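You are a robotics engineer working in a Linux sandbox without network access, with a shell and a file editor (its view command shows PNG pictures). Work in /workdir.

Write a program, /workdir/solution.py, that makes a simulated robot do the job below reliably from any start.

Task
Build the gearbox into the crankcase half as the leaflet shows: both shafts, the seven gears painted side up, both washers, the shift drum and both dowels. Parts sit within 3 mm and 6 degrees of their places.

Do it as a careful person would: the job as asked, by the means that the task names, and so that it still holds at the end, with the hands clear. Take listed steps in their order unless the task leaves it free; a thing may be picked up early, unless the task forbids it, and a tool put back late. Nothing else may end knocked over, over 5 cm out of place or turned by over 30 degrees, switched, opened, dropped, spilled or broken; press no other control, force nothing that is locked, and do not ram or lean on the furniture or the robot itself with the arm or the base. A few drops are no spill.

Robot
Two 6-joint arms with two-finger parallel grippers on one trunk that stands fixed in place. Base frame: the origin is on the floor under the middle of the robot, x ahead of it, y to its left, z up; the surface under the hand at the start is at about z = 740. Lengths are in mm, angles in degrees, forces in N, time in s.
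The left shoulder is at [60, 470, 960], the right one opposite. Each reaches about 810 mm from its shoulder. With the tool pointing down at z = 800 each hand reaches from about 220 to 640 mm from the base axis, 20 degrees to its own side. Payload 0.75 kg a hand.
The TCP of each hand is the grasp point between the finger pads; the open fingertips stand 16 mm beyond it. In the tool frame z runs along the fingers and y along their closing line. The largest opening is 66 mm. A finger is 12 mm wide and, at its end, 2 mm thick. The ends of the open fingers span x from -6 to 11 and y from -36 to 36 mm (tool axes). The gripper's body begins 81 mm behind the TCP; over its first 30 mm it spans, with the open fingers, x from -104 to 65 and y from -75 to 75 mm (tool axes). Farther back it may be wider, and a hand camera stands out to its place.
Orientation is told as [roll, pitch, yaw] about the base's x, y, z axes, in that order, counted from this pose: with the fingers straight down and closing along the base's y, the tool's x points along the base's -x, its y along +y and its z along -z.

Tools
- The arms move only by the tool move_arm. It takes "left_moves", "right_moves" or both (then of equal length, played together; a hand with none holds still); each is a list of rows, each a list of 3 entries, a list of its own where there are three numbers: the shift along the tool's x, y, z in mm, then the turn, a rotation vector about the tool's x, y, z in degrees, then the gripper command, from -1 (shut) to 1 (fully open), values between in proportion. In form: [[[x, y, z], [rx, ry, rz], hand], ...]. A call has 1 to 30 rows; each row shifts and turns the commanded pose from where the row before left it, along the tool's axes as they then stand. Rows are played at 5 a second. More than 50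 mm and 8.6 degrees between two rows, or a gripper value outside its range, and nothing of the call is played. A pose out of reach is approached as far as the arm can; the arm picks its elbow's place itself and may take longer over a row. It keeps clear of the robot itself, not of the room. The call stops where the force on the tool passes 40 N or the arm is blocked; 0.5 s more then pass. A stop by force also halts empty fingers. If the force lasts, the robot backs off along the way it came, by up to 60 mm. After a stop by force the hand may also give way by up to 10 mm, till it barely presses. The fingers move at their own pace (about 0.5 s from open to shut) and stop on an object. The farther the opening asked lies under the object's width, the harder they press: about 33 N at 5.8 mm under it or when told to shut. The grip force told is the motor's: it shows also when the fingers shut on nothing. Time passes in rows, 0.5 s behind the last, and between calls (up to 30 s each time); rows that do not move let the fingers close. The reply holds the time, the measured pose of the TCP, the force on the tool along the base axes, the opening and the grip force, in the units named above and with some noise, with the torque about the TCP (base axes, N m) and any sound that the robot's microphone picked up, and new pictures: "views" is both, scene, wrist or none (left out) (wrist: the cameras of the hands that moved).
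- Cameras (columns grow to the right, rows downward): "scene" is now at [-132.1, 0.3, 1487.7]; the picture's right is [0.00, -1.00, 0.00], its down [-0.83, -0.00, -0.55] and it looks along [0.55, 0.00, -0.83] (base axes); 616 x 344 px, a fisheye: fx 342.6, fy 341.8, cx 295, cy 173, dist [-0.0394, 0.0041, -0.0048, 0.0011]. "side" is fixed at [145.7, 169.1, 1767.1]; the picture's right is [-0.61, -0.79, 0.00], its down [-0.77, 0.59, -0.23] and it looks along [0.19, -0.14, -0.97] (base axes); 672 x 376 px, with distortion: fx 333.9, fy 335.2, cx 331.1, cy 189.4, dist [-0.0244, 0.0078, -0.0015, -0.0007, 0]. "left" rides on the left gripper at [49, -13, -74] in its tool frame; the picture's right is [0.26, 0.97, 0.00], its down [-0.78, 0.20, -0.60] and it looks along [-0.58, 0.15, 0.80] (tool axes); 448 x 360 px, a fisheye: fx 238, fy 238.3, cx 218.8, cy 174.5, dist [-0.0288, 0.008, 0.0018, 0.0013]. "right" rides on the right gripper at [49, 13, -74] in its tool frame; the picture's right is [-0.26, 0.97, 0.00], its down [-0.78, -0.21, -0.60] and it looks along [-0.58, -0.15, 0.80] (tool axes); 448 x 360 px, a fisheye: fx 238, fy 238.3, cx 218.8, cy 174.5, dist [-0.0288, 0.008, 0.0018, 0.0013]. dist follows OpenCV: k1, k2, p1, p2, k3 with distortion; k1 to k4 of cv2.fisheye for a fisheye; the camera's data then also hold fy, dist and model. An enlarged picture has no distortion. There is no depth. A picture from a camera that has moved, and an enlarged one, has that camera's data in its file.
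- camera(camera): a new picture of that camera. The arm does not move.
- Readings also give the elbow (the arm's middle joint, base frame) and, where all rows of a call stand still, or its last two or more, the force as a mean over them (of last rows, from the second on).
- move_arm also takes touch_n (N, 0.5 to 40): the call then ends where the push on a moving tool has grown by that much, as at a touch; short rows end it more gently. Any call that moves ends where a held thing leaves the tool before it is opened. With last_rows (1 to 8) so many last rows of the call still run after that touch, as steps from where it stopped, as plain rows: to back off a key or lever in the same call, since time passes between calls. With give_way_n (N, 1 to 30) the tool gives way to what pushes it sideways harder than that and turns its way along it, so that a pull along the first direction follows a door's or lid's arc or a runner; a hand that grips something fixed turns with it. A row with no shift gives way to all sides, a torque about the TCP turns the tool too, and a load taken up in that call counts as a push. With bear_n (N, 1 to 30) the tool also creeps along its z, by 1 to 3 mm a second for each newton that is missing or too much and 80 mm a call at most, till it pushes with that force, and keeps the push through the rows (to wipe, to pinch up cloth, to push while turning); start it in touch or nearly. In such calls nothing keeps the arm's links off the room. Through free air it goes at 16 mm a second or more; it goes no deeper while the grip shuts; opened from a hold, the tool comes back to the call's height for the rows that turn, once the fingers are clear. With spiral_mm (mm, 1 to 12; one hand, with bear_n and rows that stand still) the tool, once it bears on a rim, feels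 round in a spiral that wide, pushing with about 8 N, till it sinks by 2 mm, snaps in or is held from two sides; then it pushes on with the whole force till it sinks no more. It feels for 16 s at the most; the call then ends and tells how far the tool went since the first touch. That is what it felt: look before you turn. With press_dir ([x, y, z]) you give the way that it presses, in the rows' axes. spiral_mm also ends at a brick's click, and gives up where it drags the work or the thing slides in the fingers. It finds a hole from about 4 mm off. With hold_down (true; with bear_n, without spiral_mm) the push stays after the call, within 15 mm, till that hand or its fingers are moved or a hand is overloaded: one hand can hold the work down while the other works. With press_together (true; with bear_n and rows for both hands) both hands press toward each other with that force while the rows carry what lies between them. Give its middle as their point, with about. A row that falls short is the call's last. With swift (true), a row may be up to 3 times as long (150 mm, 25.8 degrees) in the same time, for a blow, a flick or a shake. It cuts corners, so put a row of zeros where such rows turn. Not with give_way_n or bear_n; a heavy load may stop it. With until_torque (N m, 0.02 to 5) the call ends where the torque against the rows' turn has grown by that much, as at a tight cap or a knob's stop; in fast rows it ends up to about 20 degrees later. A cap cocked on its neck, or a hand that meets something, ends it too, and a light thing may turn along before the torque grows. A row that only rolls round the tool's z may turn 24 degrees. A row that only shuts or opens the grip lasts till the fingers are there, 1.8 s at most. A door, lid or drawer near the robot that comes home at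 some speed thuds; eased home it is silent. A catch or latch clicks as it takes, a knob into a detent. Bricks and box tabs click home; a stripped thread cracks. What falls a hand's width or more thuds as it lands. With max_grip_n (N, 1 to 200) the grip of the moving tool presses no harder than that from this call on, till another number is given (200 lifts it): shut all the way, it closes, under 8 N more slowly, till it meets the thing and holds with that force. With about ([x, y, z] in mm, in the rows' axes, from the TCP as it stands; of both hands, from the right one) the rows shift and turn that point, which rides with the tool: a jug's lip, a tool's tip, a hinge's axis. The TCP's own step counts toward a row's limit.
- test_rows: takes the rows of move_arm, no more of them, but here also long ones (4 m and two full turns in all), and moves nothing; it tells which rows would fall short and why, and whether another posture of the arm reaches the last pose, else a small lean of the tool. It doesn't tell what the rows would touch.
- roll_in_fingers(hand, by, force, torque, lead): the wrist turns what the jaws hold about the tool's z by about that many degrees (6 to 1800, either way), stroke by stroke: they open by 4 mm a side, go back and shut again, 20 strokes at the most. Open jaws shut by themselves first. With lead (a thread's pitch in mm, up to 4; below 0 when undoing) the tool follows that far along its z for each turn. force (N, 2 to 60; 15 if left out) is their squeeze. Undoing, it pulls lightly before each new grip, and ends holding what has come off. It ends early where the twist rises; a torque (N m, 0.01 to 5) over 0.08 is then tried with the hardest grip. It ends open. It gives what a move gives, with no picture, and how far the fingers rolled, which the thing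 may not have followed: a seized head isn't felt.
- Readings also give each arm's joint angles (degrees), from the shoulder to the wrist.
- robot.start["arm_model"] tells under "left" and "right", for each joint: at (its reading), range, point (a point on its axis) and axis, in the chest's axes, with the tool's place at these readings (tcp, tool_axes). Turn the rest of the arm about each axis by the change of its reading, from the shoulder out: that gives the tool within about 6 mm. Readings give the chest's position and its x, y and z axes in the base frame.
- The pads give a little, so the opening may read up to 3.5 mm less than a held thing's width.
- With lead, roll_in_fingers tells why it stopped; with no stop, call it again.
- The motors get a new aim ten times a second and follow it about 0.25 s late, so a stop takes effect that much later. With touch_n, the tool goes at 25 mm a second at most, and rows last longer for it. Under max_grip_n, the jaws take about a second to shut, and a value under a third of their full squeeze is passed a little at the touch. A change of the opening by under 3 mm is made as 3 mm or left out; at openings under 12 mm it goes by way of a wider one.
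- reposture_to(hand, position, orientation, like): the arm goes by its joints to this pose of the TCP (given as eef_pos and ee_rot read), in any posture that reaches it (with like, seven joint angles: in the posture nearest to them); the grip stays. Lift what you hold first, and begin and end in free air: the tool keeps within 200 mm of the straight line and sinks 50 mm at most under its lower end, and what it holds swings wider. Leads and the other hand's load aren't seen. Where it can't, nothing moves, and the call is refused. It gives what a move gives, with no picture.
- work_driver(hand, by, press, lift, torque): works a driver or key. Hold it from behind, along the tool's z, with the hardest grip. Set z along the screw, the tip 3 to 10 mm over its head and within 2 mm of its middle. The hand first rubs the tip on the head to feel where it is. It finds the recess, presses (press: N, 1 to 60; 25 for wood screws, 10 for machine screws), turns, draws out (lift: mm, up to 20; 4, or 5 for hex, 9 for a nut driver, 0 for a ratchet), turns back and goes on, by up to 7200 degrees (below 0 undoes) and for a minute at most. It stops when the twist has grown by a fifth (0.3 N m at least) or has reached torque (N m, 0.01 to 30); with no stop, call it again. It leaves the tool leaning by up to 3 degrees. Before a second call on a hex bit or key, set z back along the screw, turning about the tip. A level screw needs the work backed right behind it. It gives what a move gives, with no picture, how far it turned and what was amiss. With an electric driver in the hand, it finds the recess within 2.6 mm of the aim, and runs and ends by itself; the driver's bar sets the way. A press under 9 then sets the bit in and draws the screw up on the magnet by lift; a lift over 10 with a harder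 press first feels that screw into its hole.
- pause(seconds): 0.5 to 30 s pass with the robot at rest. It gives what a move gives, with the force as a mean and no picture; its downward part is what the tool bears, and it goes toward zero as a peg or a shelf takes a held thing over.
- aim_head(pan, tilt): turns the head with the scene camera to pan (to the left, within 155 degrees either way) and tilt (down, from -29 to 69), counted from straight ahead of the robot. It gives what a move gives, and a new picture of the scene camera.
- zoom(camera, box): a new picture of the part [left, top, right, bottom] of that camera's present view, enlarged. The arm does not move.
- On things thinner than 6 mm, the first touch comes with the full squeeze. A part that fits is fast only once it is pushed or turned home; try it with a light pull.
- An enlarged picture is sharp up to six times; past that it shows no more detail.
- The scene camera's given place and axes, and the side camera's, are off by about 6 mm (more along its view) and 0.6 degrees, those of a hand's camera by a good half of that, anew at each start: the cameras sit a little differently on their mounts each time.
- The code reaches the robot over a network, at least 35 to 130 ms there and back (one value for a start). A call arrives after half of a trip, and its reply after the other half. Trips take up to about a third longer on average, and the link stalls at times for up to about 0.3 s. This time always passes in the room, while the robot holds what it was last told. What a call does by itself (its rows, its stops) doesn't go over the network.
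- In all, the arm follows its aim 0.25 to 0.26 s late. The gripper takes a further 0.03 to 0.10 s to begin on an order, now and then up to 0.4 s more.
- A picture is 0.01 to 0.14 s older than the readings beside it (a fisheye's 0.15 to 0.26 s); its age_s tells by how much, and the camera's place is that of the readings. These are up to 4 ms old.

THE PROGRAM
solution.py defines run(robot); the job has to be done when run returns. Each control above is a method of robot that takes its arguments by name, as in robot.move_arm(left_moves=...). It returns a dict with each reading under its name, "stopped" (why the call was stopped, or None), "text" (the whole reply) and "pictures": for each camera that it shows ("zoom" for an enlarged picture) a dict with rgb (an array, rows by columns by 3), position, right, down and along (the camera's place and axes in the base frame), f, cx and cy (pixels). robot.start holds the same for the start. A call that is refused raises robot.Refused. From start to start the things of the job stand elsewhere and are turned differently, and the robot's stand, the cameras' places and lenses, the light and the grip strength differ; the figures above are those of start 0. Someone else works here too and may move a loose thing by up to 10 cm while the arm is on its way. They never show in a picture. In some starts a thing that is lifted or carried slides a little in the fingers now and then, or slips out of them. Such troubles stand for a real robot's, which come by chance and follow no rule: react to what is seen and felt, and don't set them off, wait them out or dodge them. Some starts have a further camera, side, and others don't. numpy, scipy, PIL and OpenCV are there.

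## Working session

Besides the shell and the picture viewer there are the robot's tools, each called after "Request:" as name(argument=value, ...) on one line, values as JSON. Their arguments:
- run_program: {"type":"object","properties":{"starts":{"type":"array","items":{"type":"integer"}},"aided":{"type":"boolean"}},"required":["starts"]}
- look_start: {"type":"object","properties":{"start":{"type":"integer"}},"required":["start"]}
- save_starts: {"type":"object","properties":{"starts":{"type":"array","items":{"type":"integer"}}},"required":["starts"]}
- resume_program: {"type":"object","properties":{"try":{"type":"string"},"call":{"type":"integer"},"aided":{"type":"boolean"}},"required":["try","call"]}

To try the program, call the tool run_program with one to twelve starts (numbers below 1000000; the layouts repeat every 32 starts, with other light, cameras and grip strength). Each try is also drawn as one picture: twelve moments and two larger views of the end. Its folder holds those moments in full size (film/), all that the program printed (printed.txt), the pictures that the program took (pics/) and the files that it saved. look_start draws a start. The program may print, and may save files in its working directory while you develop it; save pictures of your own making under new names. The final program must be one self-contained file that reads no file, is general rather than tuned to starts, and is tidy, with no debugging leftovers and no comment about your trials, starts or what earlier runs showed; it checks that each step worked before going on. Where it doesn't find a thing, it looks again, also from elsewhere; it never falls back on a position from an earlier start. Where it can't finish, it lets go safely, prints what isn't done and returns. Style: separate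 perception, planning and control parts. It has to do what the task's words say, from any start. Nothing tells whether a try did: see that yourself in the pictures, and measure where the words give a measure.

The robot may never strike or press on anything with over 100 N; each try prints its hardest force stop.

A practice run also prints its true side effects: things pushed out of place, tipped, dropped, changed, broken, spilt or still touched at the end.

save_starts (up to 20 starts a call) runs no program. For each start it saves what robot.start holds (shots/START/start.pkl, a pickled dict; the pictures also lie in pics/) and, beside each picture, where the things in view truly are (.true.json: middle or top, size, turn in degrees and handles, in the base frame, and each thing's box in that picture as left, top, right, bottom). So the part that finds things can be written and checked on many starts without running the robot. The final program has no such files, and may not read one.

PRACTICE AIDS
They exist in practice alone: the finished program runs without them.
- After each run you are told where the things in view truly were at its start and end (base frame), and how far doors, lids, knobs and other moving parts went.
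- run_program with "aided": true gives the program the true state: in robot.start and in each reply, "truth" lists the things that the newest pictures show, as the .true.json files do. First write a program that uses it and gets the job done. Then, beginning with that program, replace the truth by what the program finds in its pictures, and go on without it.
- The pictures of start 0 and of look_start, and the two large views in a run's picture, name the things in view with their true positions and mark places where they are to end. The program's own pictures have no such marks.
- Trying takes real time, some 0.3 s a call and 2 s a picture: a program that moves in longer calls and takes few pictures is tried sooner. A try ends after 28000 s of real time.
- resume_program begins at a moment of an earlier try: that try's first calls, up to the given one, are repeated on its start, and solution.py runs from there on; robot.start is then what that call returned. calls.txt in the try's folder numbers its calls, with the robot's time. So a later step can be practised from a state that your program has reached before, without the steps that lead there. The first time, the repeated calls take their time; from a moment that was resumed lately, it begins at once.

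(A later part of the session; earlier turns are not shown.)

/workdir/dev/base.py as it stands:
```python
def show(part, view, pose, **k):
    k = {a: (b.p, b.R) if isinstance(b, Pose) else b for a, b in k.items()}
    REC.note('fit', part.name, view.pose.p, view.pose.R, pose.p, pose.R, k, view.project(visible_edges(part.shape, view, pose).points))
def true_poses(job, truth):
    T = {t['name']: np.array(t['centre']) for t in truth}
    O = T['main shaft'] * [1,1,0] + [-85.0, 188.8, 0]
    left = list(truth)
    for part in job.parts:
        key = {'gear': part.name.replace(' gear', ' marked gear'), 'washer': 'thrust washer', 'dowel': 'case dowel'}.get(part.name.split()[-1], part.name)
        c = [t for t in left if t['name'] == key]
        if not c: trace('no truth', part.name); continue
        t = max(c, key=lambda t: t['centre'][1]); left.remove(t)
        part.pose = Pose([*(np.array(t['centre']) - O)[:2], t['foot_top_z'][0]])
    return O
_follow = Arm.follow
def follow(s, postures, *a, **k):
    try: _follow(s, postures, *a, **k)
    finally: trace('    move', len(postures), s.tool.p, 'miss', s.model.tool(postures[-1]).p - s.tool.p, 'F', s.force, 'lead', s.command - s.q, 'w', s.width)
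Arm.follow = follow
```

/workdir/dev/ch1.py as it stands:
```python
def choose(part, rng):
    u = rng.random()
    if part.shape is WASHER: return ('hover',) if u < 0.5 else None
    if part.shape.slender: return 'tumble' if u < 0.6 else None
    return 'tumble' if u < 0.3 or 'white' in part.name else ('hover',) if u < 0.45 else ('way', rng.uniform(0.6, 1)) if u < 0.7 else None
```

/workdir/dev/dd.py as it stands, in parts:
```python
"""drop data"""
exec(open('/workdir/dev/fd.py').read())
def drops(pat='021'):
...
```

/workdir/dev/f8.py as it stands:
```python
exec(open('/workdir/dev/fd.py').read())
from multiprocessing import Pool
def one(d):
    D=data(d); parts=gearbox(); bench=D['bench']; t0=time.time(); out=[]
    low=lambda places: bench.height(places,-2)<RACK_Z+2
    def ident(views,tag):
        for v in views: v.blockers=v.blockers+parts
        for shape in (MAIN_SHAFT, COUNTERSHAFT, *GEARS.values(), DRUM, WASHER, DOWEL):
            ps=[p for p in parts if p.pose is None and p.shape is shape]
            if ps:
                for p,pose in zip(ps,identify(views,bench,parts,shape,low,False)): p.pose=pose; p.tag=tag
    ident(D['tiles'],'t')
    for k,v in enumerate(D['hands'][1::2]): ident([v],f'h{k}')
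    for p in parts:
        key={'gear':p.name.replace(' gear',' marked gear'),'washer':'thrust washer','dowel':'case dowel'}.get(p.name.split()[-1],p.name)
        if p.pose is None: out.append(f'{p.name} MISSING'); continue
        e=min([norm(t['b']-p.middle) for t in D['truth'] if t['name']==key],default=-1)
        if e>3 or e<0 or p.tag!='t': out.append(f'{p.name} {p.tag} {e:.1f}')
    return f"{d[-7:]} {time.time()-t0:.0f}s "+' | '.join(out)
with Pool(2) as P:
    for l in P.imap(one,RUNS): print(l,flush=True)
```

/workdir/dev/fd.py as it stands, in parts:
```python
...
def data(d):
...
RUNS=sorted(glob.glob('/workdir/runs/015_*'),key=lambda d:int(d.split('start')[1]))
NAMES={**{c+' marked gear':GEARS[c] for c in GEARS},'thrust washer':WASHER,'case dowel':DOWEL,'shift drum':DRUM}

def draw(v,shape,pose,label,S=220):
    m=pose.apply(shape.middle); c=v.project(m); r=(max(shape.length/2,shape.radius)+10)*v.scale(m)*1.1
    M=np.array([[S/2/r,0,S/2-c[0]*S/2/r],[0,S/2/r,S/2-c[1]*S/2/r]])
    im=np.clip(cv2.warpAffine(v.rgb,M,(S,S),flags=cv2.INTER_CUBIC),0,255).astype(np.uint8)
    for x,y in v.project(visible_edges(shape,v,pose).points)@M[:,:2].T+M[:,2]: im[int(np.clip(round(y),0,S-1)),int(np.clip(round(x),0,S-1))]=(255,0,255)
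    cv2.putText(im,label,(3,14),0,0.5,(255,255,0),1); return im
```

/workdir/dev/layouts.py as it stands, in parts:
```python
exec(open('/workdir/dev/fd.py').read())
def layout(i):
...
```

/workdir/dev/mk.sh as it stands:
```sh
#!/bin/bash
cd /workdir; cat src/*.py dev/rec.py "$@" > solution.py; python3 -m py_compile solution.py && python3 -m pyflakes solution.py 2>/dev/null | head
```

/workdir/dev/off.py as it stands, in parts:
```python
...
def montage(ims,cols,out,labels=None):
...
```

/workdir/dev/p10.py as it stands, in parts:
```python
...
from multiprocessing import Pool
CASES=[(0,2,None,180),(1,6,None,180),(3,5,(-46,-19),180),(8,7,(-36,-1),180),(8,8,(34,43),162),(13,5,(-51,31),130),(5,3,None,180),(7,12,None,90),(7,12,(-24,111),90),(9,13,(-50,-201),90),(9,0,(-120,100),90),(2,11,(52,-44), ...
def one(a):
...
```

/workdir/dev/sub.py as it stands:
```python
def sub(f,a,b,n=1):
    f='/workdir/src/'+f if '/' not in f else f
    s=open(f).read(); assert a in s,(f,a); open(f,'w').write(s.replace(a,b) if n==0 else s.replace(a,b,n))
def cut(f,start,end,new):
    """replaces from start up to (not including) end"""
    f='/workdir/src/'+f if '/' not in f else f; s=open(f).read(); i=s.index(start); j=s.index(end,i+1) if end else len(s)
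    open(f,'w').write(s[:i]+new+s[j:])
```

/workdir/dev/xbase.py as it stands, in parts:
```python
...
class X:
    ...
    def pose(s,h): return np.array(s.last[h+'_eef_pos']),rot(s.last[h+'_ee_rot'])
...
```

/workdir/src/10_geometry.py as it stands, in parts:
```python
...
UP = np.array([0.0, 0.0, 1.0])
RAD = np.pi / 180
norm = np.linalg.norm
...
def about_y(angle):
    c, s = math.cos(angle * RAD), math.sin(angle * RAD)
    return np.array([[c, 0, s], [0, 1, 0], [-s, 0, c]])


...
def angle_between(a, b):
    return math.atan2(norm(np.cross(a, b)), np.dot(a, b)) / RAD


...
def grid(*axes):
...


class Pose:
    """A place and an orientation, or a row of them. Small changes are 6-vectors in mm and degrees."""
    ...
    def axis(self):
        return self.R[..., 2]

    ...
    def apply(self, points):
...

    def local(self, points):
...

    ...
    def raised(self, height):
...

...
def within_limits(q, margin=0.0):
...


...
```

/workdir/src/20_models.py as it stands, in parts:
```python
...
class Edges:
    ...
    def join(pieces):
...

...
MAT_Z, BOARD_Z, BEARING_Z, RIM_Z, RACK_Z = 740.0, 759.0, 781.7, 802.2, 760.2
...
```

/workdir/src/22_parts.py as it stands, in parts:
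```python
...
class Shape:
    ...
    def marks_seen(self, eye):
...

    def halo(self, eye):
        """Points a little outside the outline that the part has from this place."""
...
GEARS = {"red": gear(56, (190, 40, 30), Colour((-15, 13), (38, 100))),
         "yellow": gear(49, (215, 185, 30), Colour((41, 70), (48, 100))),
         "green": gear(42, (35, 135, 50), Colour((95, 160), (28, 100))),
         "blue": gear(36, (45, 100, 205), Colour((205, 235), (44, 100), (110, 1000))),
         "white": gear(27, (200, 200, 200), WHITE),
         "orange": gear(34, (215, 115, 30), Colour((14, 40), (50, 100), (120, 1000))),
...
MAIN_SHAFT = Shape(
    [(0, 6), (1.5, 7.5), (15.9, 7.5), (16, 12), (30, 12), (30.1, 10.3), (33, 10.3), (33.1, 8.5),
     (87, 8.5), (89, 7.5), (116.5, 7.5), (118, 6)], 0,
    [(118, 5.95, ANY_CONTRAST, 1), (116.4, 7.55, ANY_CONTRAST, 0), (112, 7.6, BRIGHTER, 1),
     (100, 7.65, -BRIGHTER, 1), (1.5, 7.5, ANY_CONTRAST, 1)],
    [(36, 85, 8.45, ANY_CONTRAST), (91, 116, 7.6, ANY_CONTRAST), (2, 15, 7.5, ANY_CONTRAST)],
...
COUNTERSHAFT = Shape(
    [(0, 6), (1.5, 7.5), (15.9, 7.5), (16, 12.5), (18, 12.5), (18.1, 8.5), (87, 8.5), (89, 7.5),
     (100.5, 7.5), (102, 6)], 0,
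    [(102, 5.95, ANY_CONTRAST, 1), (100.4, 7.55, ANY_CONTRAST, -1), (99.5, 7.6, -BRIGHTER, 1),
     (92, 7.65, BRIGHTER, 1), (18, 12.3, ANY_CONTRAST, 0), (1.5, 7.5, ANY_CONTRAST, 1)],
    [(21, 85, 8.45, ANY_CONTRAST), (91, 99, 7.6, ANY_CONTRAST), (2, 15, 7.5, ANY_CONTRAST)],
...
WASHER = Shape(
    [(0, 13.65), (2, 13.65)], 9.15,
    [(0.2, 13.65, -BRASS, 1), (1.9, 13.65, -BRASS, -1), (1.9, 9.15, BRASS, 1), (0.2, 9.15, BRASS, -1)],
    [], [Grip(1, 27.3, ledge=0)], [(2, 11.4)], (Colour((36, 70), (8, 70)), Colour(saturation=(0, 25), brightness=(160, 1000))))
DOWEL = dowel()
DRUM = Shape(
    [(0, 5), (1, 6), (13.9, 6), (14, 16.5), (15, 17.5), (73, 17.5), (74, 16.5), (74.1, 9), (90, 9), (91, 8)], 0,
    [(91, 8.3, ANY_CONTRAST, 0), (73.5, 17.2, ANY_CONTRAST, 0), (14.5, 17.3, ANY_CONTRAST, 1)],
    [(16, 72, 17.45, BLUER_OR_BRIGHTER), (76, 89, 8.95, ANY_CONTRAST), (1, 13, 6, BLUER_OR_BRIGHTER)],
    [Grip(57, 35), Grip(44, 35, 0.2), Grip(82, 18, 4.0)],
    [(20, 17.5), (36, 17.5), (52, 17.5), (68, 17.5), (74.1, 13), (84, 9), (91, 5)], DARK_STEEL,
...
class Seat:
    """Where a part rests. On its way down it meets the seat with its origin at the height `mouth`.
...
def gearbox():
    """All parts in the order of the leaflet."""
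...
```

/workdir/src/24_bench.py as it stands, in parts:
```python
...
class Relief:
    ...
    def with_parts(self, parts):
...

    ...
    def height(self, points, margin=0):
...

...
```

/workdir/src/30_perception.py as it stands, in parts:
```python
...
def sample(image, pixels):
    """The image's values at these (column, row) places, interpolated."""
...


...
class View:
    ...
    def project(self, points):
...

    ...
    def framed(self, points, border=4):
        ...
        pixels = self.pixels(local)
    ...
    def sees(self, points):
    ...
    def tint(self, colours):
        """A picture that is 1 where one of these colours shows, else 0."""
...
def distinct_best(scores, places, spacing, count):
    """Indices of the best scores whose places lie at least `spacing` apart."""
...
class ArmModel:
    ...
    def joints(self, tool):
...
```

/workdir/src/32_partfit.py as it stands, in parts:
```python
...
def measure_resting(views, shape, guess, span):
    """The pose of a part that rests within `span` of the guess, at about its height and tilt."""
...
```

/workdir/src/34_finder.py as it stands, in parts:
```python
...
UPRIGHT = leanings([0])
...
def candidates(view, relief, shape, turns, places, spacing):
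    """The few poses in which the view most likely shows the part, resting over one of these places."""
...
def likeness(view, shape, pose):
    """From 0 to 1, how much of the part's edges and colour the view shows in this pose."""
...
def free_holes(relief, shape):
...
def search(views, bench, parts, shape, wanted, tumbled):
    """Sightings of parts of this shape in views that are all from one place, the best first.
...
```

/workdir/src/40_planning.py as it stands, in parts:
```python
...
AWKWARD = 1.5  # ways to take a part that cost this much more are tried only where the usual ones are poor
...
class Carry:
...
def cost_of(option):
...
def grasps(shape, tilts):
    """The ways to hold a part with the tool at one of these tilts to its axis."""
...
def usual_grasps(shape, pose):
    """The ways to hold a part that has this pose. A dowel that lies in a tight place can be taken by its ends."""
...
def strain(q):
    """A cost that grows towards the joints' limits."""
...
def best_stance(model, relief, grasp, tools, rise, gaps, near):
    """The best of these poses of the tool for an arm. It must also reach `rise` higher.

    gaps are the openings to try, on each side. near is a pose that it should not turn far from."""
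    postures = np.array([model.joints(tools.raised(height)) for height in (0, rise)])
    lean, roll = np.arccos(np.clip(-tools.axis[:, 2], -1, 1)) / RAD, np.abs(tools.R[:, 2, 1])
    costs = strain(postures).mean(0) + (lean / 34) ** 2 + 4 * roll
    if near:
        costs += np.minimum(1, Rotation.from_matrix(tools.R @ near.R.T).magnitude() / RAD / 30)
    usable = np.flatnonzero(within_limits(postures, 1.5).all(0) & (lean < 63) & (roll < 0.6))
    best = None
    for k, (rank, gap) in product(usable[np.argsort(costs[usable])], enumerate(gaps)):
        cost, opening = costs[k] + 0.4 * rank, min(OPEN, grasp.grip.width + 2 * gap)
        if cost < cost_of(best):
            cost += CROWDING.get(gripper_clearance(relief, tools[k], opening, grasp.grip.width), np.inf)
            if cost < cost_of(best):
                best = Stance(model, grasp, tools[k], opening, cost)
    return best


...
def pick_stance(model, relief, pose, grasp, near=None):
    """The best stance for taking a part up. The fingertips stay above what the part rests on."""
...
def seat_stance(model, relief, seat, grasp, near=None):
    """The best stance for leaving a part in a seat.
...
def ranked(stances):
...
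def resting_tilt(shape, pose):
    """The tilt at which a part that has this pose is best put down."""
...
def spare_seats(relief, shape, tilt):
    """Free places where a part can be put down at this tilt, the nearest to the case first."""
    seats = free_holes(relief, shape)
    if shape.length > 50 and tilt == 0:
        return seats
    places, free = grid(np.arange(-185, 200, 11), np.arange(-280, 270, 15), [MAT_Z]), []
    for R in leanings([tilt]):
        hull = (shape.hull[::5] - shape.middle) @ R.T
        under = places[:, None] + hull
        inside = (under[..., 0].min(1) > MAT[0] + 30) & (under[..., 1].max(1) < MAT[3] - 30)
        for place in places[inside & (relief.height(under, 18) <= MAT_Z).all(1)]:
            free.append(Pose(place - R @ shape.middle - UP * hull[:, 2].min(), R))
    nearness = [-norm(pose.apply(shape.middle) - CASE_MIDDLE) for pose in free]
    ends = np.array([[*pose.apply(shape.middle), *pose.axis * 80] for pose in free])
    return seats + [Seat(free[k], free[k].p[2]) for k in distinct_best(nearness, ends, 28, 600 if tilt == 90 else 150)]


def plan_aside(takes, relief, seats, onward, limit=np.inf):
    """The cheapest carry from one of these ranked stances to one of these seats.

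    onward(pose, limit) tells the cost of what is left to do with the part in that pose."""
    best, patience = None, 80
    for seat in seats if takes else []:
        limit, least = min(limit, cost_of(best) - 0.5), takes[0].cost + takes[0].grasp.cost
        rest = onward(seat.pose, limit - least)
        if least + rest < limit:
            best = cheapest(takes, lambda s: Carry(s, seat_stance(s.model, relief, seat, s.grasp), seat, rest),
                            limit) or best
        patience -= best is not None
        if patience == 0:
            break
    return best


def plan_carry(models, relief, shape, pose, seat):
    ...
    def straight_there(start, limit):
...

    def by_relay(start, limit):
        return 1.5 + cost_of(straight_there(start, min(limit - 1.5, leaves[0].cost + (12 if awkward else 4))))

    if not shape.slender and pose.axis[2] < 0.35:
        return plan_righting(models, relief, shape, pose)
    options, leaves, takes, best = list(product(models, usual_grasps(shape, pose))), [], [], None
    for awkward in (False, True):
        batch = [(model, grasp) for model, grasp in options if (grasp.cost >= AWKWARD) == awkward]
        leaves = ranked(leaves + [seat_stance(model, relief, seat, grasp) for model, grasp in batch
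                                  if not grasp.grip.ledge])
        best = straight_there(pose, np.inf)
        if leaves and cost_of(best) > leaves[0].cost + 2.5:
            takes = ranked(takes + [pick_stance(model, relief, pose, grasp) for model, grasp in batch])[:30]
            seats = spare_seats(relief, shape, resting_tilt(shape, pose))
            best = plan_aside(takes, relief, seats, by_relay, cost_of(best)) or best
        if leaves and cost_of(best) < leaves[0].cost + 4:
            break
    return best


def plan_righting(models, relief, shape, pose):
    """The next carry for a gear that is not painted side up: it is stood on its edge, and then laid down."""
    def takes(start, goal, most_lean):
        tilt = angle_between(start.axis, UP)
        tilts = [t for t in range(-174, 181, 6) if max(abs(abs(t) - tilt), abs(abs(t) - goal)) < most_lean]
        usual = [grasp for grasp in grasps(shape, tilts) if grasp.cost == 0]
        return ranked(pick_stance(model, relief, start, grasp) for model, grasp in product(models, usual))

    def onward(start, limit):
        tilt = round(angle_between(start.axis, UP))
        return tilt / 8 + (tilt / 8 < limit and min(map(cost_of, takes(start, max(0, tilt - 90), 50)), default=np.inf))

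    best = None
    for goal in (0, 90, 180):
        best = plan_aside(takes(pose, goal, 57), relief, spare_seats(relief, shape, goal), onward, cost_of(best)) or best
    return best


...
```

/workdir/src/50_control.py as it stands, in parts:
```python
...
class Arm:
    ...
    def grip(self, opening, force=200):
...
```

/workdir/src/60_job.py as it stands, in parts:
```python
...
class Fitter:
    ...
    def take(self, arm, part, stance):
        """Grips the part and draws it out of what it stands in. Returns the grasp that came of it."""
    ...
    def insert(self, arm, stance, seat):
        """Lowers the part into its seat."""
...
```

```bash
cd /workdir; python3 - <<'EOF'
import sys; sys.path.insert(0,'/workdir/dev')
from sub import *
f='40_planning.py'
cut(f,'''    postures = np.array([model.joints(tools.raised(height))''','''    if near:''','''    lean, roll = np.arccos(np.clip(-tools.axis[:, 2], -1, 1)) / RAD, np.abs(tools.R[:, 2, 1])
    tools, lean, roll = (values[(lean < 63) & (roll < 0.6)] for values in (tools, lean, roll))
    if len(lean) == 0:
        return None
    postures = np.array([model.joints(tools.raised(height)) for height in (0, rise)])
    costs = strain(postures).mean(0) + (lean / 34) ** 2 + 4 * roll
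''')
sub(f,'np.flatnonzero(within_limits(postures, 1.5).all(0) & (lean < 63) & (roll < 0.6))','np.flatnonzero(within_limits(postures, 1.5).all(0))')
cut(f,'''    def by_relay(start, limit):''','''def plan_righting''','''    def by_relay(start, limit):
        return 1.5 + cost_of(straight_there(start, min(limit - 1.5, fair_cost() + (12 if awkward else 4))))

    def fair_cost():
        return leaves[0].cost + 4 * bool(resting_tilt(shape, pose))

    if not shape.slender and pose.axis[2] < 0.35:
        return plan_righting(models, relief, shape, pose)
    options, leaves, takes, best = list(product(models, usual_grasps(shape, pose))), [], [], None
    for awkward in (False, True):
        batch = [(model, grasp) for model, grasp in options if (grasp.cost >= AWKWARD) == awkward]
        leaves = ranked(leaves + [seat_stance(model, relief, seat, grasp) for model, grasp in batch
                                  if not grasp.grip.ledge])
        if not leaves:
            continue
        best = straight_there(pose, cost_of(best)) or best
        if cost_of(best) > fair_cost() + 2.5:
            takes = ranked(takes + [pick_stance(model, relief, pose, grasp) for model, grasp in batch])
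            for tilt in {0, resting_tilt(shape, pose)}:
                able = [take for take in takes if abs(angle_between(take.grasp.held.axis, -UP) - tilt) < 60]
                best = plan_aside(able[:30], relief, spare_seats(relief, shape, tilt), by_relay, cost_of(best)) or best
        if cost_of(best) < fair_cost() + 4:
            break
    return best


''')
sub(f,'''    seats = free_holes(relief, shape)
    if shape.length > 50 and tilt == 0:
        return seats
''','''    if shape.length > 50 and tilt == 0:
        return free_holes(relief, shape)
''')
sub(f,'    return seats + [Seat(free[k]','    return [Seat(free[k]')
EOF
cat > /tmp/t1.py <<'EOF'
exec(open('/workdir/dev/layouts.py').read())
O,bench,parts,models=layout(3)
for p in parts[:5]: p.pose=p.seat.pose; p.fitted=True
part=parts[5]; relief=bench.with_parts([p for p in parts if p is not part]); R=about_y(180); shape=part.shape
seats=spare_seats(relief,shape,90); print(len(seats))
G=[g for g in grasps(shape,[42,48,-42,-48]) if g.cost==0]
H=[g for g in grasps(shape,[132,138,-132,-138,126,-126,144]) if g.cost==0]
for k,seat in enumerate(seats):
    a=min(cost_of(pick_stance(m,relief,seat.pose,g)) for m in models for g in G); b=min(cost_of(seat_stance(models[0],relief,seat,g)) for g in H)
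    if a<20 and b<20: print(k,seat.pose.p,seat.pose.axis,round(a,1),round(b,1))
EOF
OMP_NUM_THREADS=1 python3 /tmp/t1.py
```

```text
600
30 [-126.25   26.5   758.  ] [-0.5  -0.87  0.  ] 5.4 9.5
64 [-133.75  -48.5   758.  ] [ 0.5  -0.87  0.  ] 6.6 6.8
106 [-144.5   35.   758. ] [-1.  0.  0.] 11.2 19.8
132 [-163.    27.5  758. ] [0. 1. 0.] 2.9 9.4
165 [-163.   -77.5  758. ] [0. 1. 0.] 5.7 2.0
167 [-163.   -62.5  758. ] [-0. -1.  0.] 2.2 5.7
169 [-125.5   136.25  758.  ] [0.87 0.5  0.  ] 3.1 1.9
170 [-112.5   143.75  758.  ] [-0.87 -0.5   0.  ] 2.3 2.7
171 [ -5.5 185.  758. ] [1. 0. 0.] 2.8 3.7
172 [ -4.5  181.25 758.  ] [0.87 0.5  0.  ] 1.7 7.3
175 [  8.5  181.25 758.  ] [-0.87  0.5   0.  ] 4.3 4.9
176 [  9.5 185.  758. ] [-1.  0.  0.] 4.0 2.2
177 [  8.5  188.75 758.  ] [-0.87 -0.5   0.  ] 8.1 1.3
192 [-38.5 185.  758. ] [1. 0. 0.] 3.5 3.1
193 [-37.5  181.25 758.  ] [0.87 0.5  0.  ] 1.7 4.5
194 [-34.75 178.5  758.  ] [0.5  0.87 0.  ] 1.7 7.8
196 [-24.5  181.25 758.  ] [-0.87  0.5   0.  ] 4.5 5.5
197 [-23.5 185.  758. ] [-1.  0.  0.] 3.9 3.1
198 [-24.5  188.75 758.  ] [-0.87 -0.5   0.  ] 7.2 1.4
199 [-27.25 191.5  758.  ] [-0.5  -0.87  0.  ] 13.0 1.3
201 [-37.5  188.75 758.  ] [ 0.87 -0.5   0.  ] 8.9 3.8
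203 [ 28.5  181.25 758.  ] [0.87 0.5  0.  ] 2.0 8.1
206 [ 41.5  181.25 758.  ] [-0.87  0.5   0.  ] 4.0 4.3
207 [ 42.5 185.  758. ] [-1.  0.  0.] 5.8 2.3
208 [ 41.5  188.75 758.  ] [-0.87 -0.5   0.  ] 8.9 1.3
233 [-71.5 185.  758. ] [1. 0. 0.] 3.9 3.1
234 [-70.5  181.25 758.  ] [0.87 0.5  0.  ] 1.7 2.2
235 [-67.75 178.5  758.  ] [0.5  0.87 0.  ] 1.7 4.2
236 [-60.25 178.5  758.  ] [-0.5   0.87  0.  ] 2.8 7.5
237 [-57.5  181.25 758.  ] [-0.87  0.5   0.  ] 4.9 14.1
238 [-56.5 185.  758. ] [-1.  0.  0.] 4.0 2.6
239 [-57.5  188.75 758.  ] [-0.87 -0.5   0.  ] 3.0 1.3
240 [-60.25 191.5  758.  ] [-0.5  -0.87  0.  ] 7.0 1.3
243 [-97.  162.5 758. ] [0. 1. 0.] 2.1 5.6
247 [-126.5  155.   758. ] [1. 0. 0.] 5.7 2.7
248 [-122.75  148.5   758.  ] [0.5  0.87 0.  ] 2.4 1.6
249 [-111.5  155.   758. ] [-1.  0.  0.] 3.4 4.4
251 [ 61.5  181.25 758.  ] [0.87 0.5  0.  ] 3.6 16.9
252 [ 64.25 178.5  758.  ] [0.5  0.87 0.  ] 1.8 5.5
261 [101.  162.5 758. ] [0. 1. 0.] 1.9 12.5
264 [  2.  192.5 758. ] [0. 1. 0.] 1.9 5.5
269 [-104.25  176.5   758.  ] [-0.5  -0.87  0.  ] 3.2 1.6
274 [-130.   147.5  758. ] [0. 1. 0.] 2.3 2.1
275 [-130.   162.5  758. ] [-0. -1.  0.] 2.9 1.8
288 [-169.5  -111.25  758.  ] [ 0.87 -0.5   0.  ] 3.8 12.4
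289 [-125.5   166.25  758.  ] [0.87 0.5  0.  ] 2.1 2.0
290 [-112.5   173.75  758.  ] [-0.87 -0.5   0.  ] 2.4 1.5
291 [-104.5  185.   758. ] [1. 0. 0.] 3.0 2.9
292 [-100.75  178.5   758.  ] [0.5  0.87 0.  ] 1.8 2.0
293 [-90.5  181.25 758.  ] [-0.87  0.5   0.  ] 5.2 14.1
294 [-89.5 185.  758. ] [-1.  0.  0.] 3.7 2.0
309 [ -5.5 215.  758. ] [1. 0. 0.] 1.8 3.1
310 [ -4.5  211.25 758.  ] [0.87 0.5  0.  ] 1.6 2.0
311 [ -1.75 208.5  758.  ] [0.5  0.87 0.  ] 1.7 7.7
312 [  5.75 208.5  758.  ] [-0.5   0.87  0.  ] 2.4 4.7
313 [  8.5  211.25 758.  ] [-0.87  0.5   0.  ] 4.0 1.8
314 [  9.5 215.  758. ] [-1.  0.  0.] 3.8 1.2
315 [  8.5  218.75 758.  ] [-0.87 -0.5   0.  ] 3.1 1.2
318 [ -4.5  218.75 758.  ] [ 0.87 -0.5   0.  ] 2.5 3.3
319 [-126.25  163.5   758.  ] [-0.5   0.87  0.  ] 3.3 5.6
323 [-38.5 215.  758. ] [1. 0. 0.] 1.6 3.2
324 [-37.5  211.25 758.  ] [0.87 0.5  0.  ] 1.6 1.9
325 [-34.75 208.5  758.  ] [0.5  0.87 0.  ] 1.7 3.7
327 [-24.5  211.25 758.  ] [-0.87  0.5   0.  ] 4.3 2.1
328 [-23.5 215.  758. ] [-1.  0.  0.] 3.9 1.1
329 [-24.5  218.75 758.  ] [-0.87 -0.5   0.  ] 3.1 1.2
330 [-27.25 221.5  758.  ] [-0.5  -0.87  0.  ] 4.8 1.3
332 [-37.5  218.75 758.  ] [ 0.87 -0.5   0.  ] 3.8 3.5
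336 [ 28.5  211.25 758.  ] [0.87 0.5  0.  ] 1.9 3.5
338 [ 38.75 208.5  758.  ] [-0.5   0.87  0.  ] 2.3 2.6
339 [ 41.5  211.25 758.  ] [-0.87  0.5   0.  ] 3.8 1.8
340 [ 42.5 215.  758. ] [-1.  0.  0.] 3.7 1.7
341 [ 41.5  218.75 758.  ] [-0.87 -0.5   0.  ] 4.2 1.2
343 [ 31.25 221.5  758.  ] [ 0.5  -0.87  0.  ] 4.3 1.7
345 [159.75 161.5  758.  ] [-0.5  -0.87  0.  ] 9.4 5.0
347 [-134.5   166.25  758.  ] [-0.87  0.5   0.  ] 6.3 9.0
349 [-103.5   196.25  758.  ] [0.87 0.5  0.  ] 1.6 1.8
350 [-97.  192.5 758. ] [0. 1. 0.] 2.0 3.5
352 [-90.5  203.75 758.  ] [-0.87 -0.5   0.  ] 2.3 1.2
353 [-93.25 206.5  758.  ] [-0.5  -0.87  0.  ] 2.1 1.3
354 [-97.  207.5 758. ] [-0. -1.  0.] 5.9 1.6
356 [-71.5 215.  758. ] [1. 0. 0.] 1.8 3.2
357 [-70.5  211.25 758.  ] [0.87 0.5  0.  ] 1.6 1.9
358 [-67.75 208.5  758.  ] [0.5  0.87 0.  ] 1.7 1.7
360 [-57.5  211.25 758.  ] [-0.87  0.5   0.  ] 4.5 2.1
361 [-56.5 215.  758. ] [-1.  0.  0.] 3.9 1.2
362 [-57.5  218.75 758.  ] [-0.87 -0.5   0.  ] 2.5 1.2
363 [-60.25 221.5  758.  ] [-0.5  -0.87  0.  ] 2.8 1.3
365 [-70.5  218.75 758.  ] [ 0.87 -0.5   0.  ] 3.7 3.8
368 [ 97.25 193.5  758.  ] [0.5  0.87 0.  ] 2.4 19.5
369 [101.  192.5 758. ] [0. 1. 0.] 1.9 2.5
386 [ 61.5  211.25 758.  ] [0.87 0.5  0.  ] 3.4 2.4
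388 [ 71.75 208.5  758.  ] [-0.5   0.87  0.  ] 2.2 2.1
391 [ 74.5  218.75 758.  ] [-0.87 -0.5   0.  ] 3.7 2.1
396 [-137.5  185.   758. ] [1. 0. 0.] 2.2 3.0
397 [-133.75  178.5   758.  ] [0.5  0.87 0.  ] 1.8 1.4
398 [-130.   177.5  758. ] [0. 1. 0.] 2.1 1.5
399 [-122.5  185.   758. ] [-1.  0.  0.] 3.7 1.2
400 [-130.   192.5  758. ] [-0. -1.  0.] 2.6 1.7
401 [130.25 178.5  758.  ] [0.5  0.87 0.  ] 4.0 3.5
402 [134.  177.5 758. ] [0. 1. 0.] 1.9 6.7
406 [-31.  222.5 758. ] [0. 1. 0.] 1.9 9.6
408 [ 35.  222.5 758. ] [0. 1. 0.] 1.9 6.5
410 [-137.25  191.5   758.  ] [-0.5  -0.87  0.  ] 1.9 1.4
415 [-104.5  215.   758. ] [1. 0. 0.] 1.8 3.2
416 [-100.75  208.5   758.  ] [0.5  0.87 0.  ] 1.7 1.5
417 [-90.5  211.25 758.  ] [-0.87  0.5   0.  ] 4.8 2.7
418 [-89.5 215.  758. ] [-1.  0.  0.] 4.0 1.2
419 [-103.5   218.75  758.  ] [ 0.87 -0.5   0.  ] 3.7 4.0
420 [-64.  222.5 758. ] [0. 1. 0.] 1.9 2.9
421 [-64.  237.5 758. ] [-0. -1.  0.] 13.3 1.5
422 [-136.5   196.25  758.  ] [0.87 0.5  0.  ] 1.6 2.0
423 [-126.25  193.5   758.  ] [-0.5   0.87  0.  ] 3.0 5.2
424 [-123.5   196.25  758.  ] [-0.87  0.5   0.  ] 5.7 2.9
425 [-123.5   203.75  758.  ] [-0.87 -0.5   0.  ] 2.5 1.2
427 [-136.5   203.75  758.  ] [ 0.87 -0.5   0.  ] 4.5 4.8
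428 [ 68.  222.5 758. ] [0. 1. 0.] 1.8 2.4
430 [ 68.  237.5 758. ] [-0. -1.  0.] 10.3 1.4
435 [137.75 206.5  758.  ] [-0.5  -0.87  0.  ] 9.8 2.9
437 [ -5.5 245.  758. ] [1. 0. 0.] 1.7 3.4
438 [ -4.5  241.25 758.  ] [0.87 0.5  0.  ] 1.6 2.0
439 [ -1.75 238.5  758.  ] [0.5  0.87 0.  ] 1.7 1.9
440 [  5.75 238.5  758.  ] [-0.5   0.87  0.  ] 2.3 1.7
441 [  8.5  241.25 758.  ] [-0.87  0.5   0.  ] 3.7 1.2
442 [  9.5 245.  758. ] [-1.  0.  0.] 4.1 1.1
443 [  8.5  248.75 758.  ] [-0.87 -0.5   0.  ] 2.5 1.2
444 [  5.75 251.5  758.  ] [-0.5  -0.87  0.  ] 3.3 1.3
445 [ -1.75 251.5  758.  ] [ 0.5  -0.87  0.  ] 2.4 1.8
446 [ -4.5  248.75 758.  ] [ 0.87 -0.5   0.  ] 1.7 3.1
447 [-38.5 245.  758. ] [1. 0. 0.] 1.5 3.4
448 [-37.5  241.25 758.  ] [0.87 0.5  0.  ] 1.6 1.9
449 [-34.75 238.5  758.  ] [0.5  0.87 0.  ] 1.7 1.7
450 [-27.25 238.5  758.  ] [-0.5   0.87  0.  ] 2.4 2.4
451 [-24.5  241.25 758.  ] [-0.87  0.5   0.  ] 3.9 1.2
452 [-23.5 245.  758. ] [-1.  0.  0.] 4.1 1.1
453 [-24.5  248.75 758.  ] [-0.87 -0.5   0.  ] 2.5 1.2
454 [-27.25 251.5  758.  ] [-0.5  -0.87  0.  ] 2.6 1.3
455 [-34.75 251.5  758.  ] [ 0.5  -0.87  0.  ] 5.8 1.9
456 [-37.5  248.75 758.  ] [ 0.87 -0.5   0.  ] 2.2 3.3
458 [ 28.5  241.25 758.  ] [0.87 0.5  0.  ] 1.8 1.9
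459 [ 31.25 238.5  758.  ] [0.5  0.87 0.  ] 1.7 2.8
460 [ 38.75 238.5  758.  ] [-0.5   0.87  0.  ] 2.2 1.3
461 [ 41.5  241.25 758.  ] [-0.87  0.5   0.  ] 3.5 1.4
462 [ 42.5 245.  758. ] [-1.  0.  0.] 4.1 1.5
463 [ 41.5  248.75 758.  ] [-0.87 -0.5   0.  ] 3.1 1.2
464 [ 38.75 251.5  758.  ] [-0.5  -0.87  0.  ] 5.4 1.3
465 [ 31.25 251.5  758.  ] [ 0.5  -0.87  0.  ] 2.4 1.7
466 [ 28.5  248.75 758.  ] [ 0.87 -0.5   0.  ] 3.3 2.8
470 [-103.5   226.25  758.  ] [0.87 0.5  0.  ] 1.6 1.9
471 [-97.  222.5 758. ] [0. 1. 0.] 2.0 2.2
472 [-93.25 223.5  758.  ] [-0.5   0.87  0.  ] 2.6 2.0
473 [-90.5  233.75 758.  ] [-0.87 -0.5   0.  ] 2.5 1.2
474 [-93.25 236.5  758.  ] [-0.5  -0.87  0.  ] 2.3 1.3
475 [-97.  237.5 758. ] [-0. -1.  0.] 4.0 1.5
476 [-100.75  236.5   758.  ] [ 0.5  -0.87  0.  ] 9.2 2.2
479 [ 97.25 223.5  758.  ] [0.5  0.87 0.  ] 2.4 1.7
480 [101.  222.5 758. ] [0. 1. 0.] 1.8 1.5
481 [104.75 223.5  758.  ] [-0.5   0.87  0.  ] 2.1 3.3
484 [107.5  233.75 758.  ] [-0.87 -0.5   0.  ] 3.0 4.1
485 [104.75 236.5  758.  ] [-0.5  -0.87  0.  ] 5.7 1.5
486 [101.  237.5 758. ] [-0. -1.  0.] 2.3 1.4
489 [-137.5  215.   758. ] [1. 0. 0.] 1.6 3.4
490 [-133.75  208.5   758.  ] [0.5  0.87 0.  ] 1.7 1.4
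491 [-130.   207.5  758. ] [0. 1. 0.] 2.0 1.3
492 [-122.5  215.   758. ] [-1.  0.  0.] 4.1 1.1
493 [-126.25  221.5   758.  ] [-0.5  -0.87  0.  ] 1.9 1.3
494 [-130.   222.5  758. ] [-0. -1.  0.] 1.9 1.6
495 [-71.5 245.  758. ] [1. 0. 0.] 1.5 3.5
496 [-70.5  241.25 758.  ] [0.87 0.5  0.  ] 1.6 2.0
497 [-67.75 238.5  758.  ] [0.5  0.87 0.  ] 1.7 1.6
498 [-60.25 238.5  758.  ] [-0.5   0.87  0.  ] 2.5 1.7
499 [-57.5  241.25 758.  ] [-0.87  0.5   0.  ] 4.1 1.2
500 [-56.5 245.  758. ] [-1.  0.  0.] 4.1 1.1
501 [-57.5  248.75 758.  ] [-0.87 -0.5   0.  ] 2.7 1.2
502 [-60.25 251.5  758.  ] [-0.5  -0.87  0.  ] 2.2 1.3
503 [-67.75 251.5  758.  ] [ 0.5  -0.87  0.  ] 4.4 2.0
504 [-70.5  248.75 758.  ] [ 0.87 -0.5   0.  ] 2.1 3.5
506 [130.25 208.5  758.  ] [0.5  0.87 0.  ] 3.8 1.5
507 [134.  207.5 758. ] [0. 1. 0.] 1.9 2.3
509 [134.  222.5 758. ] [-0. -1.  0.] 4.1 1.4
512 [ 61.5  241.25 758.  ] [0.87 0.5  0.  ] 3.4 1.8
513 [ 64.25 238.5  758.  ] [0.5  0.87 0.  ] 1.7 2.1
514 [ 71.75 238.5  758.  ] [-0.5   0.87  0.  ] 2.1 1.6
515 [ 74.5  241.25 758.  ] [-0.87  0.5   0.  ] 3.3 19.5
517 [ 74.5  248.75 758.  ] [-0.87 -0.5   0.  ] 2.5 1.9
518 [ 64.25 251.5  758.  ] [ 0.5  -0.87  0.  ] 2.8 1.6
524 [  2.  252.5 758. ] [0. 1. 0.] 1.9 1.7
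525 [  2.  267.5 758. ] [-0. -1.  0.] 6.3 1.4
527 [-31.  252.5 758. ] [0. 1. 0.] 1.9 1.6
528 [-31.  267.5 758. ] [-0. -1.  0.] 3.8 1.4
529 [ 35.  252.5 758. ] [0. 1. 0.] 1.8 1.7
530 [ 35.  267.5 758. ] [-0. -1.  0.] 3.7 1.4
531 [-104.5  245.   758. ] [1. 0. 0.] 1.5 3.6
532 [-100.75  238.5   758.  ] [0.5  0.87 0.  ] 1.7 1.5
533 [-90.5  241.25 758.  ] [-0.87  0.5   0.  ] 4.5 1.2
534 [-89.5 245.  758. ] [-1.  0.  0.] 4.3 1.1
535 [-103.5   248.75  758.  ] [ 0.87 -0.5   0.  ] 2.1 3.7
536 [-136.5   226.25  758.  ] [0.87 0.5  0.  ] 1.6 2.2
537 [-126.25  223.5   758.  ] [-0.5   0.87  0.  ] 2.8 1.7
538 [-123.5   226.25  758.  ] [-0.87  0.5   0.  ] 5.3 2.6
539 [-123.5   233.75  758.  ] [-0.87 -0.5   0.  ] 2.7 1.2
540 [-133.75  236.5   758.  ] [ 0.5  -0.87  0.  ] 3.1 2.4
541 [-136.5   233.75  758.  ] [ 0.87 -0.5   0.  ] 3.1 4.5
547 [137.75 223.5  758.  ] [-0.5   0.87  0.  ] 2.0 8.9
550 [137.75 236.5  758.  ] [-0.5  -0.87  0.  ] 2.0 2.6
552 [-64.  252.5 758. ] [0. 1. 0.] 1.9 1.5
553 [-64.  267.5 758. ] [-0. -1.  0.] 2.2 1.5
554 [ 68.  252.5 758. ] [0. 1. 0.] 1.8 1.4
555 [ 68.  267.5 758. ] [-0. -1.  0.] 2.1 1.4
557 [-169.5   211.25  758.  ] [0.87 0.5  0.  ] 1.6 3.1
558 [-166.75  208.5   758.  ] [0.5  0.87 0.  ] 1.8 1.8
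559 [-163.   207.5  758. ] [0. 1. 0.] 2.1 1.2
560 [-156.5   211.25  758.  ] [-0.87  0.5   0.  ] 7.2 2.8
562 [-156.5   218.75  758.  ] [-0.87 -0.5   0.  ] 5.6 1.2
563 [-159.25  221.5   758.  ] [-0.5  -0.87  0.  ] 2.8 1.3
564 [-163.   222.5  758. ] [-0. -1.  0.] 1.7 1.7
565 [-166.75  221.5   758.  ] [ 0.5  -0.87  0.  ] 2.6 3.0
566 [-169.5   218.75  758.  ] [ 0.87 -0.5   0.  ] 3.3 5.5
572 [-97.  252.5 758. ] [0. 1. 0.] 1.9 1.5
573 [-97.  267.5 758. ] [-0. -1.  0.] 2.0 1.5
574 [-137.5  245.   758. ] [1. 0. 0.] 1.5 3.9
575 [-133.75  238.5   758.  ] [0.5  0.87 0.  ] 1.7 1.5
576 [-130.   237.5  758. ] [0. 1. 0.] 2.0 1.3
577 [-122.5  245.   758. ] [-1.  0.  0.] 4.7 1.1
578 [-126.25  251.5   758.  ] [-0.5  -0.87  0.  ] 2.1 1.3
579 [-130.   252.5  758. ] [-0. -1.  0.] 1.9 1.5
584 [101.  252.5 758. ] [0. 1. 0.] 1.8 1.4
585 [101.  267.5 758. ] [-0. -1.  0.] 1.9 1.4
587 [130.25 238.5  758.  ] [0.5  0.87 0.  ] 3.7 1.5
588 [134.  237.5 758. ] [0. 1. 0.] 1.9 2.0
590 [134.  252.5 758. ] [-0. -1.  0.] 2.7 1.4
596 [-159.25  223.5   758.  ] [-0.5   0.87  0.  ] 3.6 1.8
```

```bash
cd /workdir; python3 - <<'EOF'
import sys; sys.path.insert(0,'/workdir/dev')
from sub import *
f='40_planning.py'
sub(f,'distinct_best(nearness, ends, 28, 600 if tilt == 90 else 150)','distinct_best(nearness, ends, 55 if tilt == 90 else 28, 150)')
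sub(f,'best, patience = None, 80','best = None')
sub(f,'''        patience -= best is not None
        if patience == 0:
            break
''','')
EOF
sed -i 's/(2,11,(52,-44),90)\]/(2,11,(52,-44),90),(2,13,(-130,20),90),(11,13,(-40,-80),90),(6,1,(-130,20),90),(6,11,(-130,60),90)]/' dev/p10.py
export OMP_NUM_THREADS=1; time python3 dev/p10.py 2 7 8 12 13 14 15 1| cut -c1-150
```

```text
3 blue gear [-46. -19. 788.] t180:
    l lean 6/6 cost 1.0+0.1+24.4 open 50 to [  2. 185. 748.] t180 (3s)
    l lean 48/42 cost 2.4+1.8+13.1 open 50 to [-119.  200.  758.] t90 (8s)
    l lean 42/48 cost 1.9+2.4+0.0 open 50 to [  2. 185. 748.] t0 (16s)
    l lean 0/0 cost 0.0+0.3+0.0 open 50 to [  0. -39. 837.] t0 (1s)
7 left dowel [-174.  -80.  745.] t90:
    l lean 34/56 cost 1.4+3.1+0.0 open 24 to [-61. 104. 804.] t0 (0s)
7 left dowel [-24. 111. 785.] t90:
    l lean 25/0 cost 10.1+1.0+6.1 open 17 to [-119.   95.  745.] t90 (56s)
    l lean 42/48 cost 2.4+2.2+0.0 open 24 to [-61. 104. 804.] t0 (7s)
2 right dowel [-130.   20.  745.] t90:
    r lean 34/56 cost 1.5+3.2+0.0 open 24 to [ -68. -111.  804.] t0 (0s)
11 right dowel [-40. -80. 785.] t90:
    r lean 19/18 cost 1.4+1.5+6.6 open 17 to [-97. 170. 745.] t90 (136s)
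    l lean 34/56 cost 1.3+3.7+0.0 open 24 to [ -68. -111.  804.] t0 (1s)
6 countershaft [-130.   20.  752.] t90:
    l lean 34/56 cost 8.9+3.3+0.0 open 24 to [  0. -39. 817.] t0 (3s)
6 shift drum [-130.   60.  758.] t90:
    l lean 5/0 cost 0.6+0.2+6.3 open 49 to [-152.   35.  758.] t90 (5s)
    r lean 34/56 cost 1.5+3.3+0.0 open 49 to [ 38. -78. 813.] t0 (1s)
1 white gear [-176.  -18.  748.] t180:
    l lean 36/54 cost 1.6+3.4+13.0 open 41 to [-42. 245. 754.] t90 (10s)
    l lean 42/48 cost 1.8+2.7+0.1 open 41 to [-119.  110.  748.] t0 (13s)
    r lean 7/7 cost 0.2+1.1+0.0 open 41 to [  0.   0. 807.] t0 (1s)
real	2m45.973s
user	4m20.410s
sys	0m0.247s
```

```bash
cd /workdir; dev/mk.sh dev/base.py dev/drop2.py dev/ch1.py; export OMP_NUM_THREADS=1; sed -i 's/zip(ps,identify(views,bench,parts,shape,low,False))/zip(ps,[s.pose for s in search(views,bench,parts,shape,low,False) if s.merit>least_merit(shape)])/' dev/f8.py; python3 dev/f8.py
```

```text
_start2 28s right dowel h4 0.3
_start3 23s right dowel h2 0.7
_start4 25s right dowel h5 0.7
start10 29s left dowel h4 0.5 | right dowel MISSING
start11 29s 
start12 59s shift drum MISSING | right dowel h3 0.3
start13 32s left dowel h3 0.4 | right dowel h4 0.4
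start14 46s right dowel h4 0.5
start16 44s right dowel h3 0.8
start17 30s right dowel h2 0.3
start25 38s left dowel h3 0.8 | right dowel h4 0.1
start26 38s right dowel h3 1.1
```

```bash
cd /workdir; cat > dev/f9.py <<'EOF'
exec(open('/workdir/dev/fd.py').read())
from multiprocessing import Pool
def one(d):
    D=data(d); parts=gearbox(); bench=D['bench']; out=[]
    low=lambda places: bench.height(places,-2)<RACK_Z+2
    views=D['tiles']
    for v in views: v.blockers=v.blockers+parts
    for shape in (MAIN_SHAFT, COUNTERSHAFT, *GEARS.values(), DRUM, WASHER, DOWEL):
        ps=[p for p in parts if p.shape is shape]; p=ps[0]
        key={'gear':p.name.replace(' gear',' marked gear'),'washer':'thrust washer','dowel':'case dowel'}.get(p.name.split()[-1],p.name)
        T=[t['b'] for t in D['truth'] if t['name']==key]
        S=search(views,bench,parts,shape,low,False)
        good=[s for s in S if min([norm(t-s.pose.apply(shape.middle)) for t in T],default=0)<7]; bad=[s for s in S if s not in good]
        for p,s in zip(ps,good): p.pose=s.pose
        out.append(f"{key.split()[-1 if 'gear' not in key else 0][:3]} "+','.join(f'{s.merit*100:.0f}' for s in good)+(f'/{bad[0].merit*100:.0f}' if bad and bad[0].merit>0.25 else ''))
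    return f"{d[-7:]} "+' '.join(out)
with Pool(2) as P:
    for l in P.imap(one,RUNS): print(l,flush=True)
EOF
sed -i 's/^@dataclass\nclass Sighting/X/' src/34_finder.py; sed -i '1s/@dataclass/@dataclass(eq=False)/' src/34_finder.py; export OMP_NUM_THREADS=1; python3 dev/f9.py
```

```text
_start2 sha 78/26 cou 82 red 79 yel 75/40 gre 81 blu 82 whi 83/41 ora 81 pur 83 dru 60/31 was 88,82/26 dow 60/33
_start3 sha 80/26 cou 80 red 81 yel 84/40 gre 81 blu 83 whi 82/27 ora 81 pur 85 dru 67/30 was 91,88/28 dow 59/32
_start4 sha 82/48 cou 81 red 78 yel 84/41 gre 84 blu 85 whi 82/51 ora 81 pur 79 dru 39/26 was 82,79/29 dow 62/31
start10 sha 66/34 cou 85 red 77 yel 83/40 gre 81 blu 81 whi 80/43 ora 70 pur 82 dru 67/28 was 90,86/28 dow /29
start11 sha 81/32 cou 83 red 79 yel 84/42 gre 80 blu 83 whi 81/42 ora 82 pur 81 dru 52/30 was 91,67/34 dow 66,64/32
start12 sha 82/47 cou 81 red 78 yel 81/41 gre 80 blu 83 whi 81/49 ora 82 pur 83 dru /27 was 90,85/33 dow 61,44/38
start13 sha 83/27 cou 82 red 78 yel 80/42 gre 81 blu 83 whi 83/47 ora 78 pur 83 dru 71/26 was 91,88/28 dow 45/30
start14 sha 71/32 cou 79 red 78 yel 81/44 gre 81 blu 80 whi 81/29 ora 81 pur 80 dru 71/30 was 91,87/30 dow 53/32
start16 sha 75/35 cou 83 red 75 yel 82/38 gre 79 blu 85 whi 81/45 ora 80 pur 82 dru 52/30 was 88,86/36 dow 53/30
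start17 sha 79/26 cou 82 red 79 yel 81/41 gre 83 blu 85 whi 80/45 ora 77 pur 80 dru 59/33 was 91,85/28 dow 56/35
start25 sha 56/51 cou 84 red 79 yel 83/37 gre 77 blu 84 whi 80/42 ora 74 pur 81 dru 45/29 was 88,78/27 dow 47/31
start26 sha 59/58 cou 84 red 76 yel 83/41 gre 81 blu 79 whi 79/29 ora 81 pur 83 dru 68/30 was 84,79/30 dow 75,45/31
```

```bash
cd /workdir; cat > /tmp/t2.py <<'EOF'
exec(open('/workdir/dev/fd.py').read())
ims=[]
for k in (2,13,14,16,25,10):
    D=data(f'/workdir/runs/015_start{k}'); bench=D['bench']
    for t in D['truth']:
        if t['name']!='case dowel': continue
        pose=Pose(t['b']-DOWEL.middle)
        for v in D['tiles']:
            if not v.framed(t['b']): continue
            f=measure_resting([v],DOWEL,pose,2); eye=f.pose.local(v.pose.p)
            sh=lambda pts: sample(v.tint(DOWEL.colours),v.project(f.pose.apply(pts))).mean()
            places=t['b']*[1,1,0]+grid(range(-4,5),range(-4,5),[0])
            c=candidates(v,bench,DOWEL,UPRIGHT,places,1.0)
            print(k,t['b'].round(),'m',f.matched,f.expected,'like %.2f'%likeness(v,DOWEL,f.pose),'marks %.2f halo %.2f'%(sh(DOWEL.marks_seen(eye)),sh(DOWEL.halo(eye))),'cand',len(c),'seen',v.sees(t['b'][None]))
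            ims.append(draw(v,DOWEL,f.pose,str(k),200)); break
montage(ims,6,'d3.png')
EOF
OMP_NUM_THREADS=1 python3 /tmp/t2.py; diff <(sed -n '/^def sweep/,/^def sharpened/p' src_old4/34_finder.py) <(sed -n '/^def sweep/,/^def sharpened/p' src/34_finder.py) | grep '^<'; grep -A3 '^DOWEL' src_old4/22_parts.py; grep -A12 "^def merit" src_old4/34_finder.py
```

```text
2 [-172. -120.  750.] m 79 98 like 0.48 marks 0.47 halo 0.00 cand 1 seen [ True]
2 [-136. -288.  750.] m 60 99 like 0.29 marks 0.36 halo 0.00 cand 0 seen [ True]
13 [-163.  -99.  750.] m 76 98 like 0.41 marks 0.39 halo 0.00 cand 2 seen [ True]
13 [ -97. -294.  750.] m 61 99 like 0.35 marks 0.39 halo 0.00 cand 0 seen [ True]
14 [-143. -273.  750.] m 71 98 like 0.32 marks 0.37 halo 0.00 cand 0 seen [ True]
14 [-118.   74.  750.] m 68 99 like 0.42 marks 0.41 halo 0.00 cand 1 seen [ True]
16 [-182.  -69.  750.] m 70 99 like 0.43 marks 0.38 halo 0.00 cand 0 seen [ True]
16 [ 100. -135.  750.] m 39 88 like 0.52 marks 0.70 halo 0.21 cand 1 seen [ True]
25 [-112. -107.  750.] m 69 99 like 0.34 marks 0.46 halo 0.17 cand 1 seen [ True]
25 [-149. -287.  750.] m 75 98 like 0.39 marks 0.40 halo 0.00 cand 0 seen [ True]
10 [-170. -245.  750.] m 71 98 like 0.34 marks 0.38 halo 0.00 cand 0 seen [ True]
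10 [121. -59. 750.] m 10 28 like 0.17 marks 1.00 halo 0.58 cand 1 seen [False]
<     eye, tint = middle.local(view.pose.p), view.tint(shape.colours)
<         return sample(tint, view.project(origins[:, None] + points @ R.T)).sum(1) / max(len(points), 1)
<     scores = share(shape.marks_seen(eye))
<     edges = shape.edges(eye) if len(origins) else []
<     return origins, (scores - 0.7 * share(shape.halo(edges, eye))) * agreement.mean(1)
<     height = (shape.marks @ turns[0][2]).mean() - (shape.hull @ turns[0][2]).min()
<     window = int(2.4 * norm(shape.marks[:, :2], axis=1).max() * view.scale(spots.mean(0))) + 1
<     filled = sample(cv2.blur(view.tint(shape.colours), (window, window)), view.project(spots))
<     spots = spots[filled > (0.2 if shape.bore else 0.45)]
DOWEL = Shape(
    [(0, 4.5), (0.5, 4.95), (19.5, 4.95), (20, 4.5)], 3.95,
    [(20, 3.95, BRIGHTER, 0), (20, 4.95, BLUER_OR_DARKER, 0), (0.5, 4.95, ANY_CONTRAST, 1)],
    [(1, 19, 4.95, ANY_CONTRAST)], [Grip(17, 9.9), Grip(20.5, 9.9, 2.0)],
def merit(view, shape, fit):
    """From 0 to 1, how sure it is that the view shows the part as it was fitted."""
    return math.sqrt(fit.share * likeness(view, shape, fit.pose))


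def sightings(views, relief, shape, turns, places, spacing):
    """Where the views seem to show a part with one of these turns, resting over one of these places."""
    found = []
    for view in views:
        for pose in candidates(view, relief, shape, turns, places, spacing):
            fit = fit_resting(view, relief, shape, pose)
            if lowered(relief, shape, fit.pose.R, fit.pose.apply(shape.middle)[None])[1][0]:
                handicap = 0.03 * (turns is not UPRIGHT) + (fit.pose.apply(shape.hull)[:, 2].min() - MAT_Z) / 1000
```

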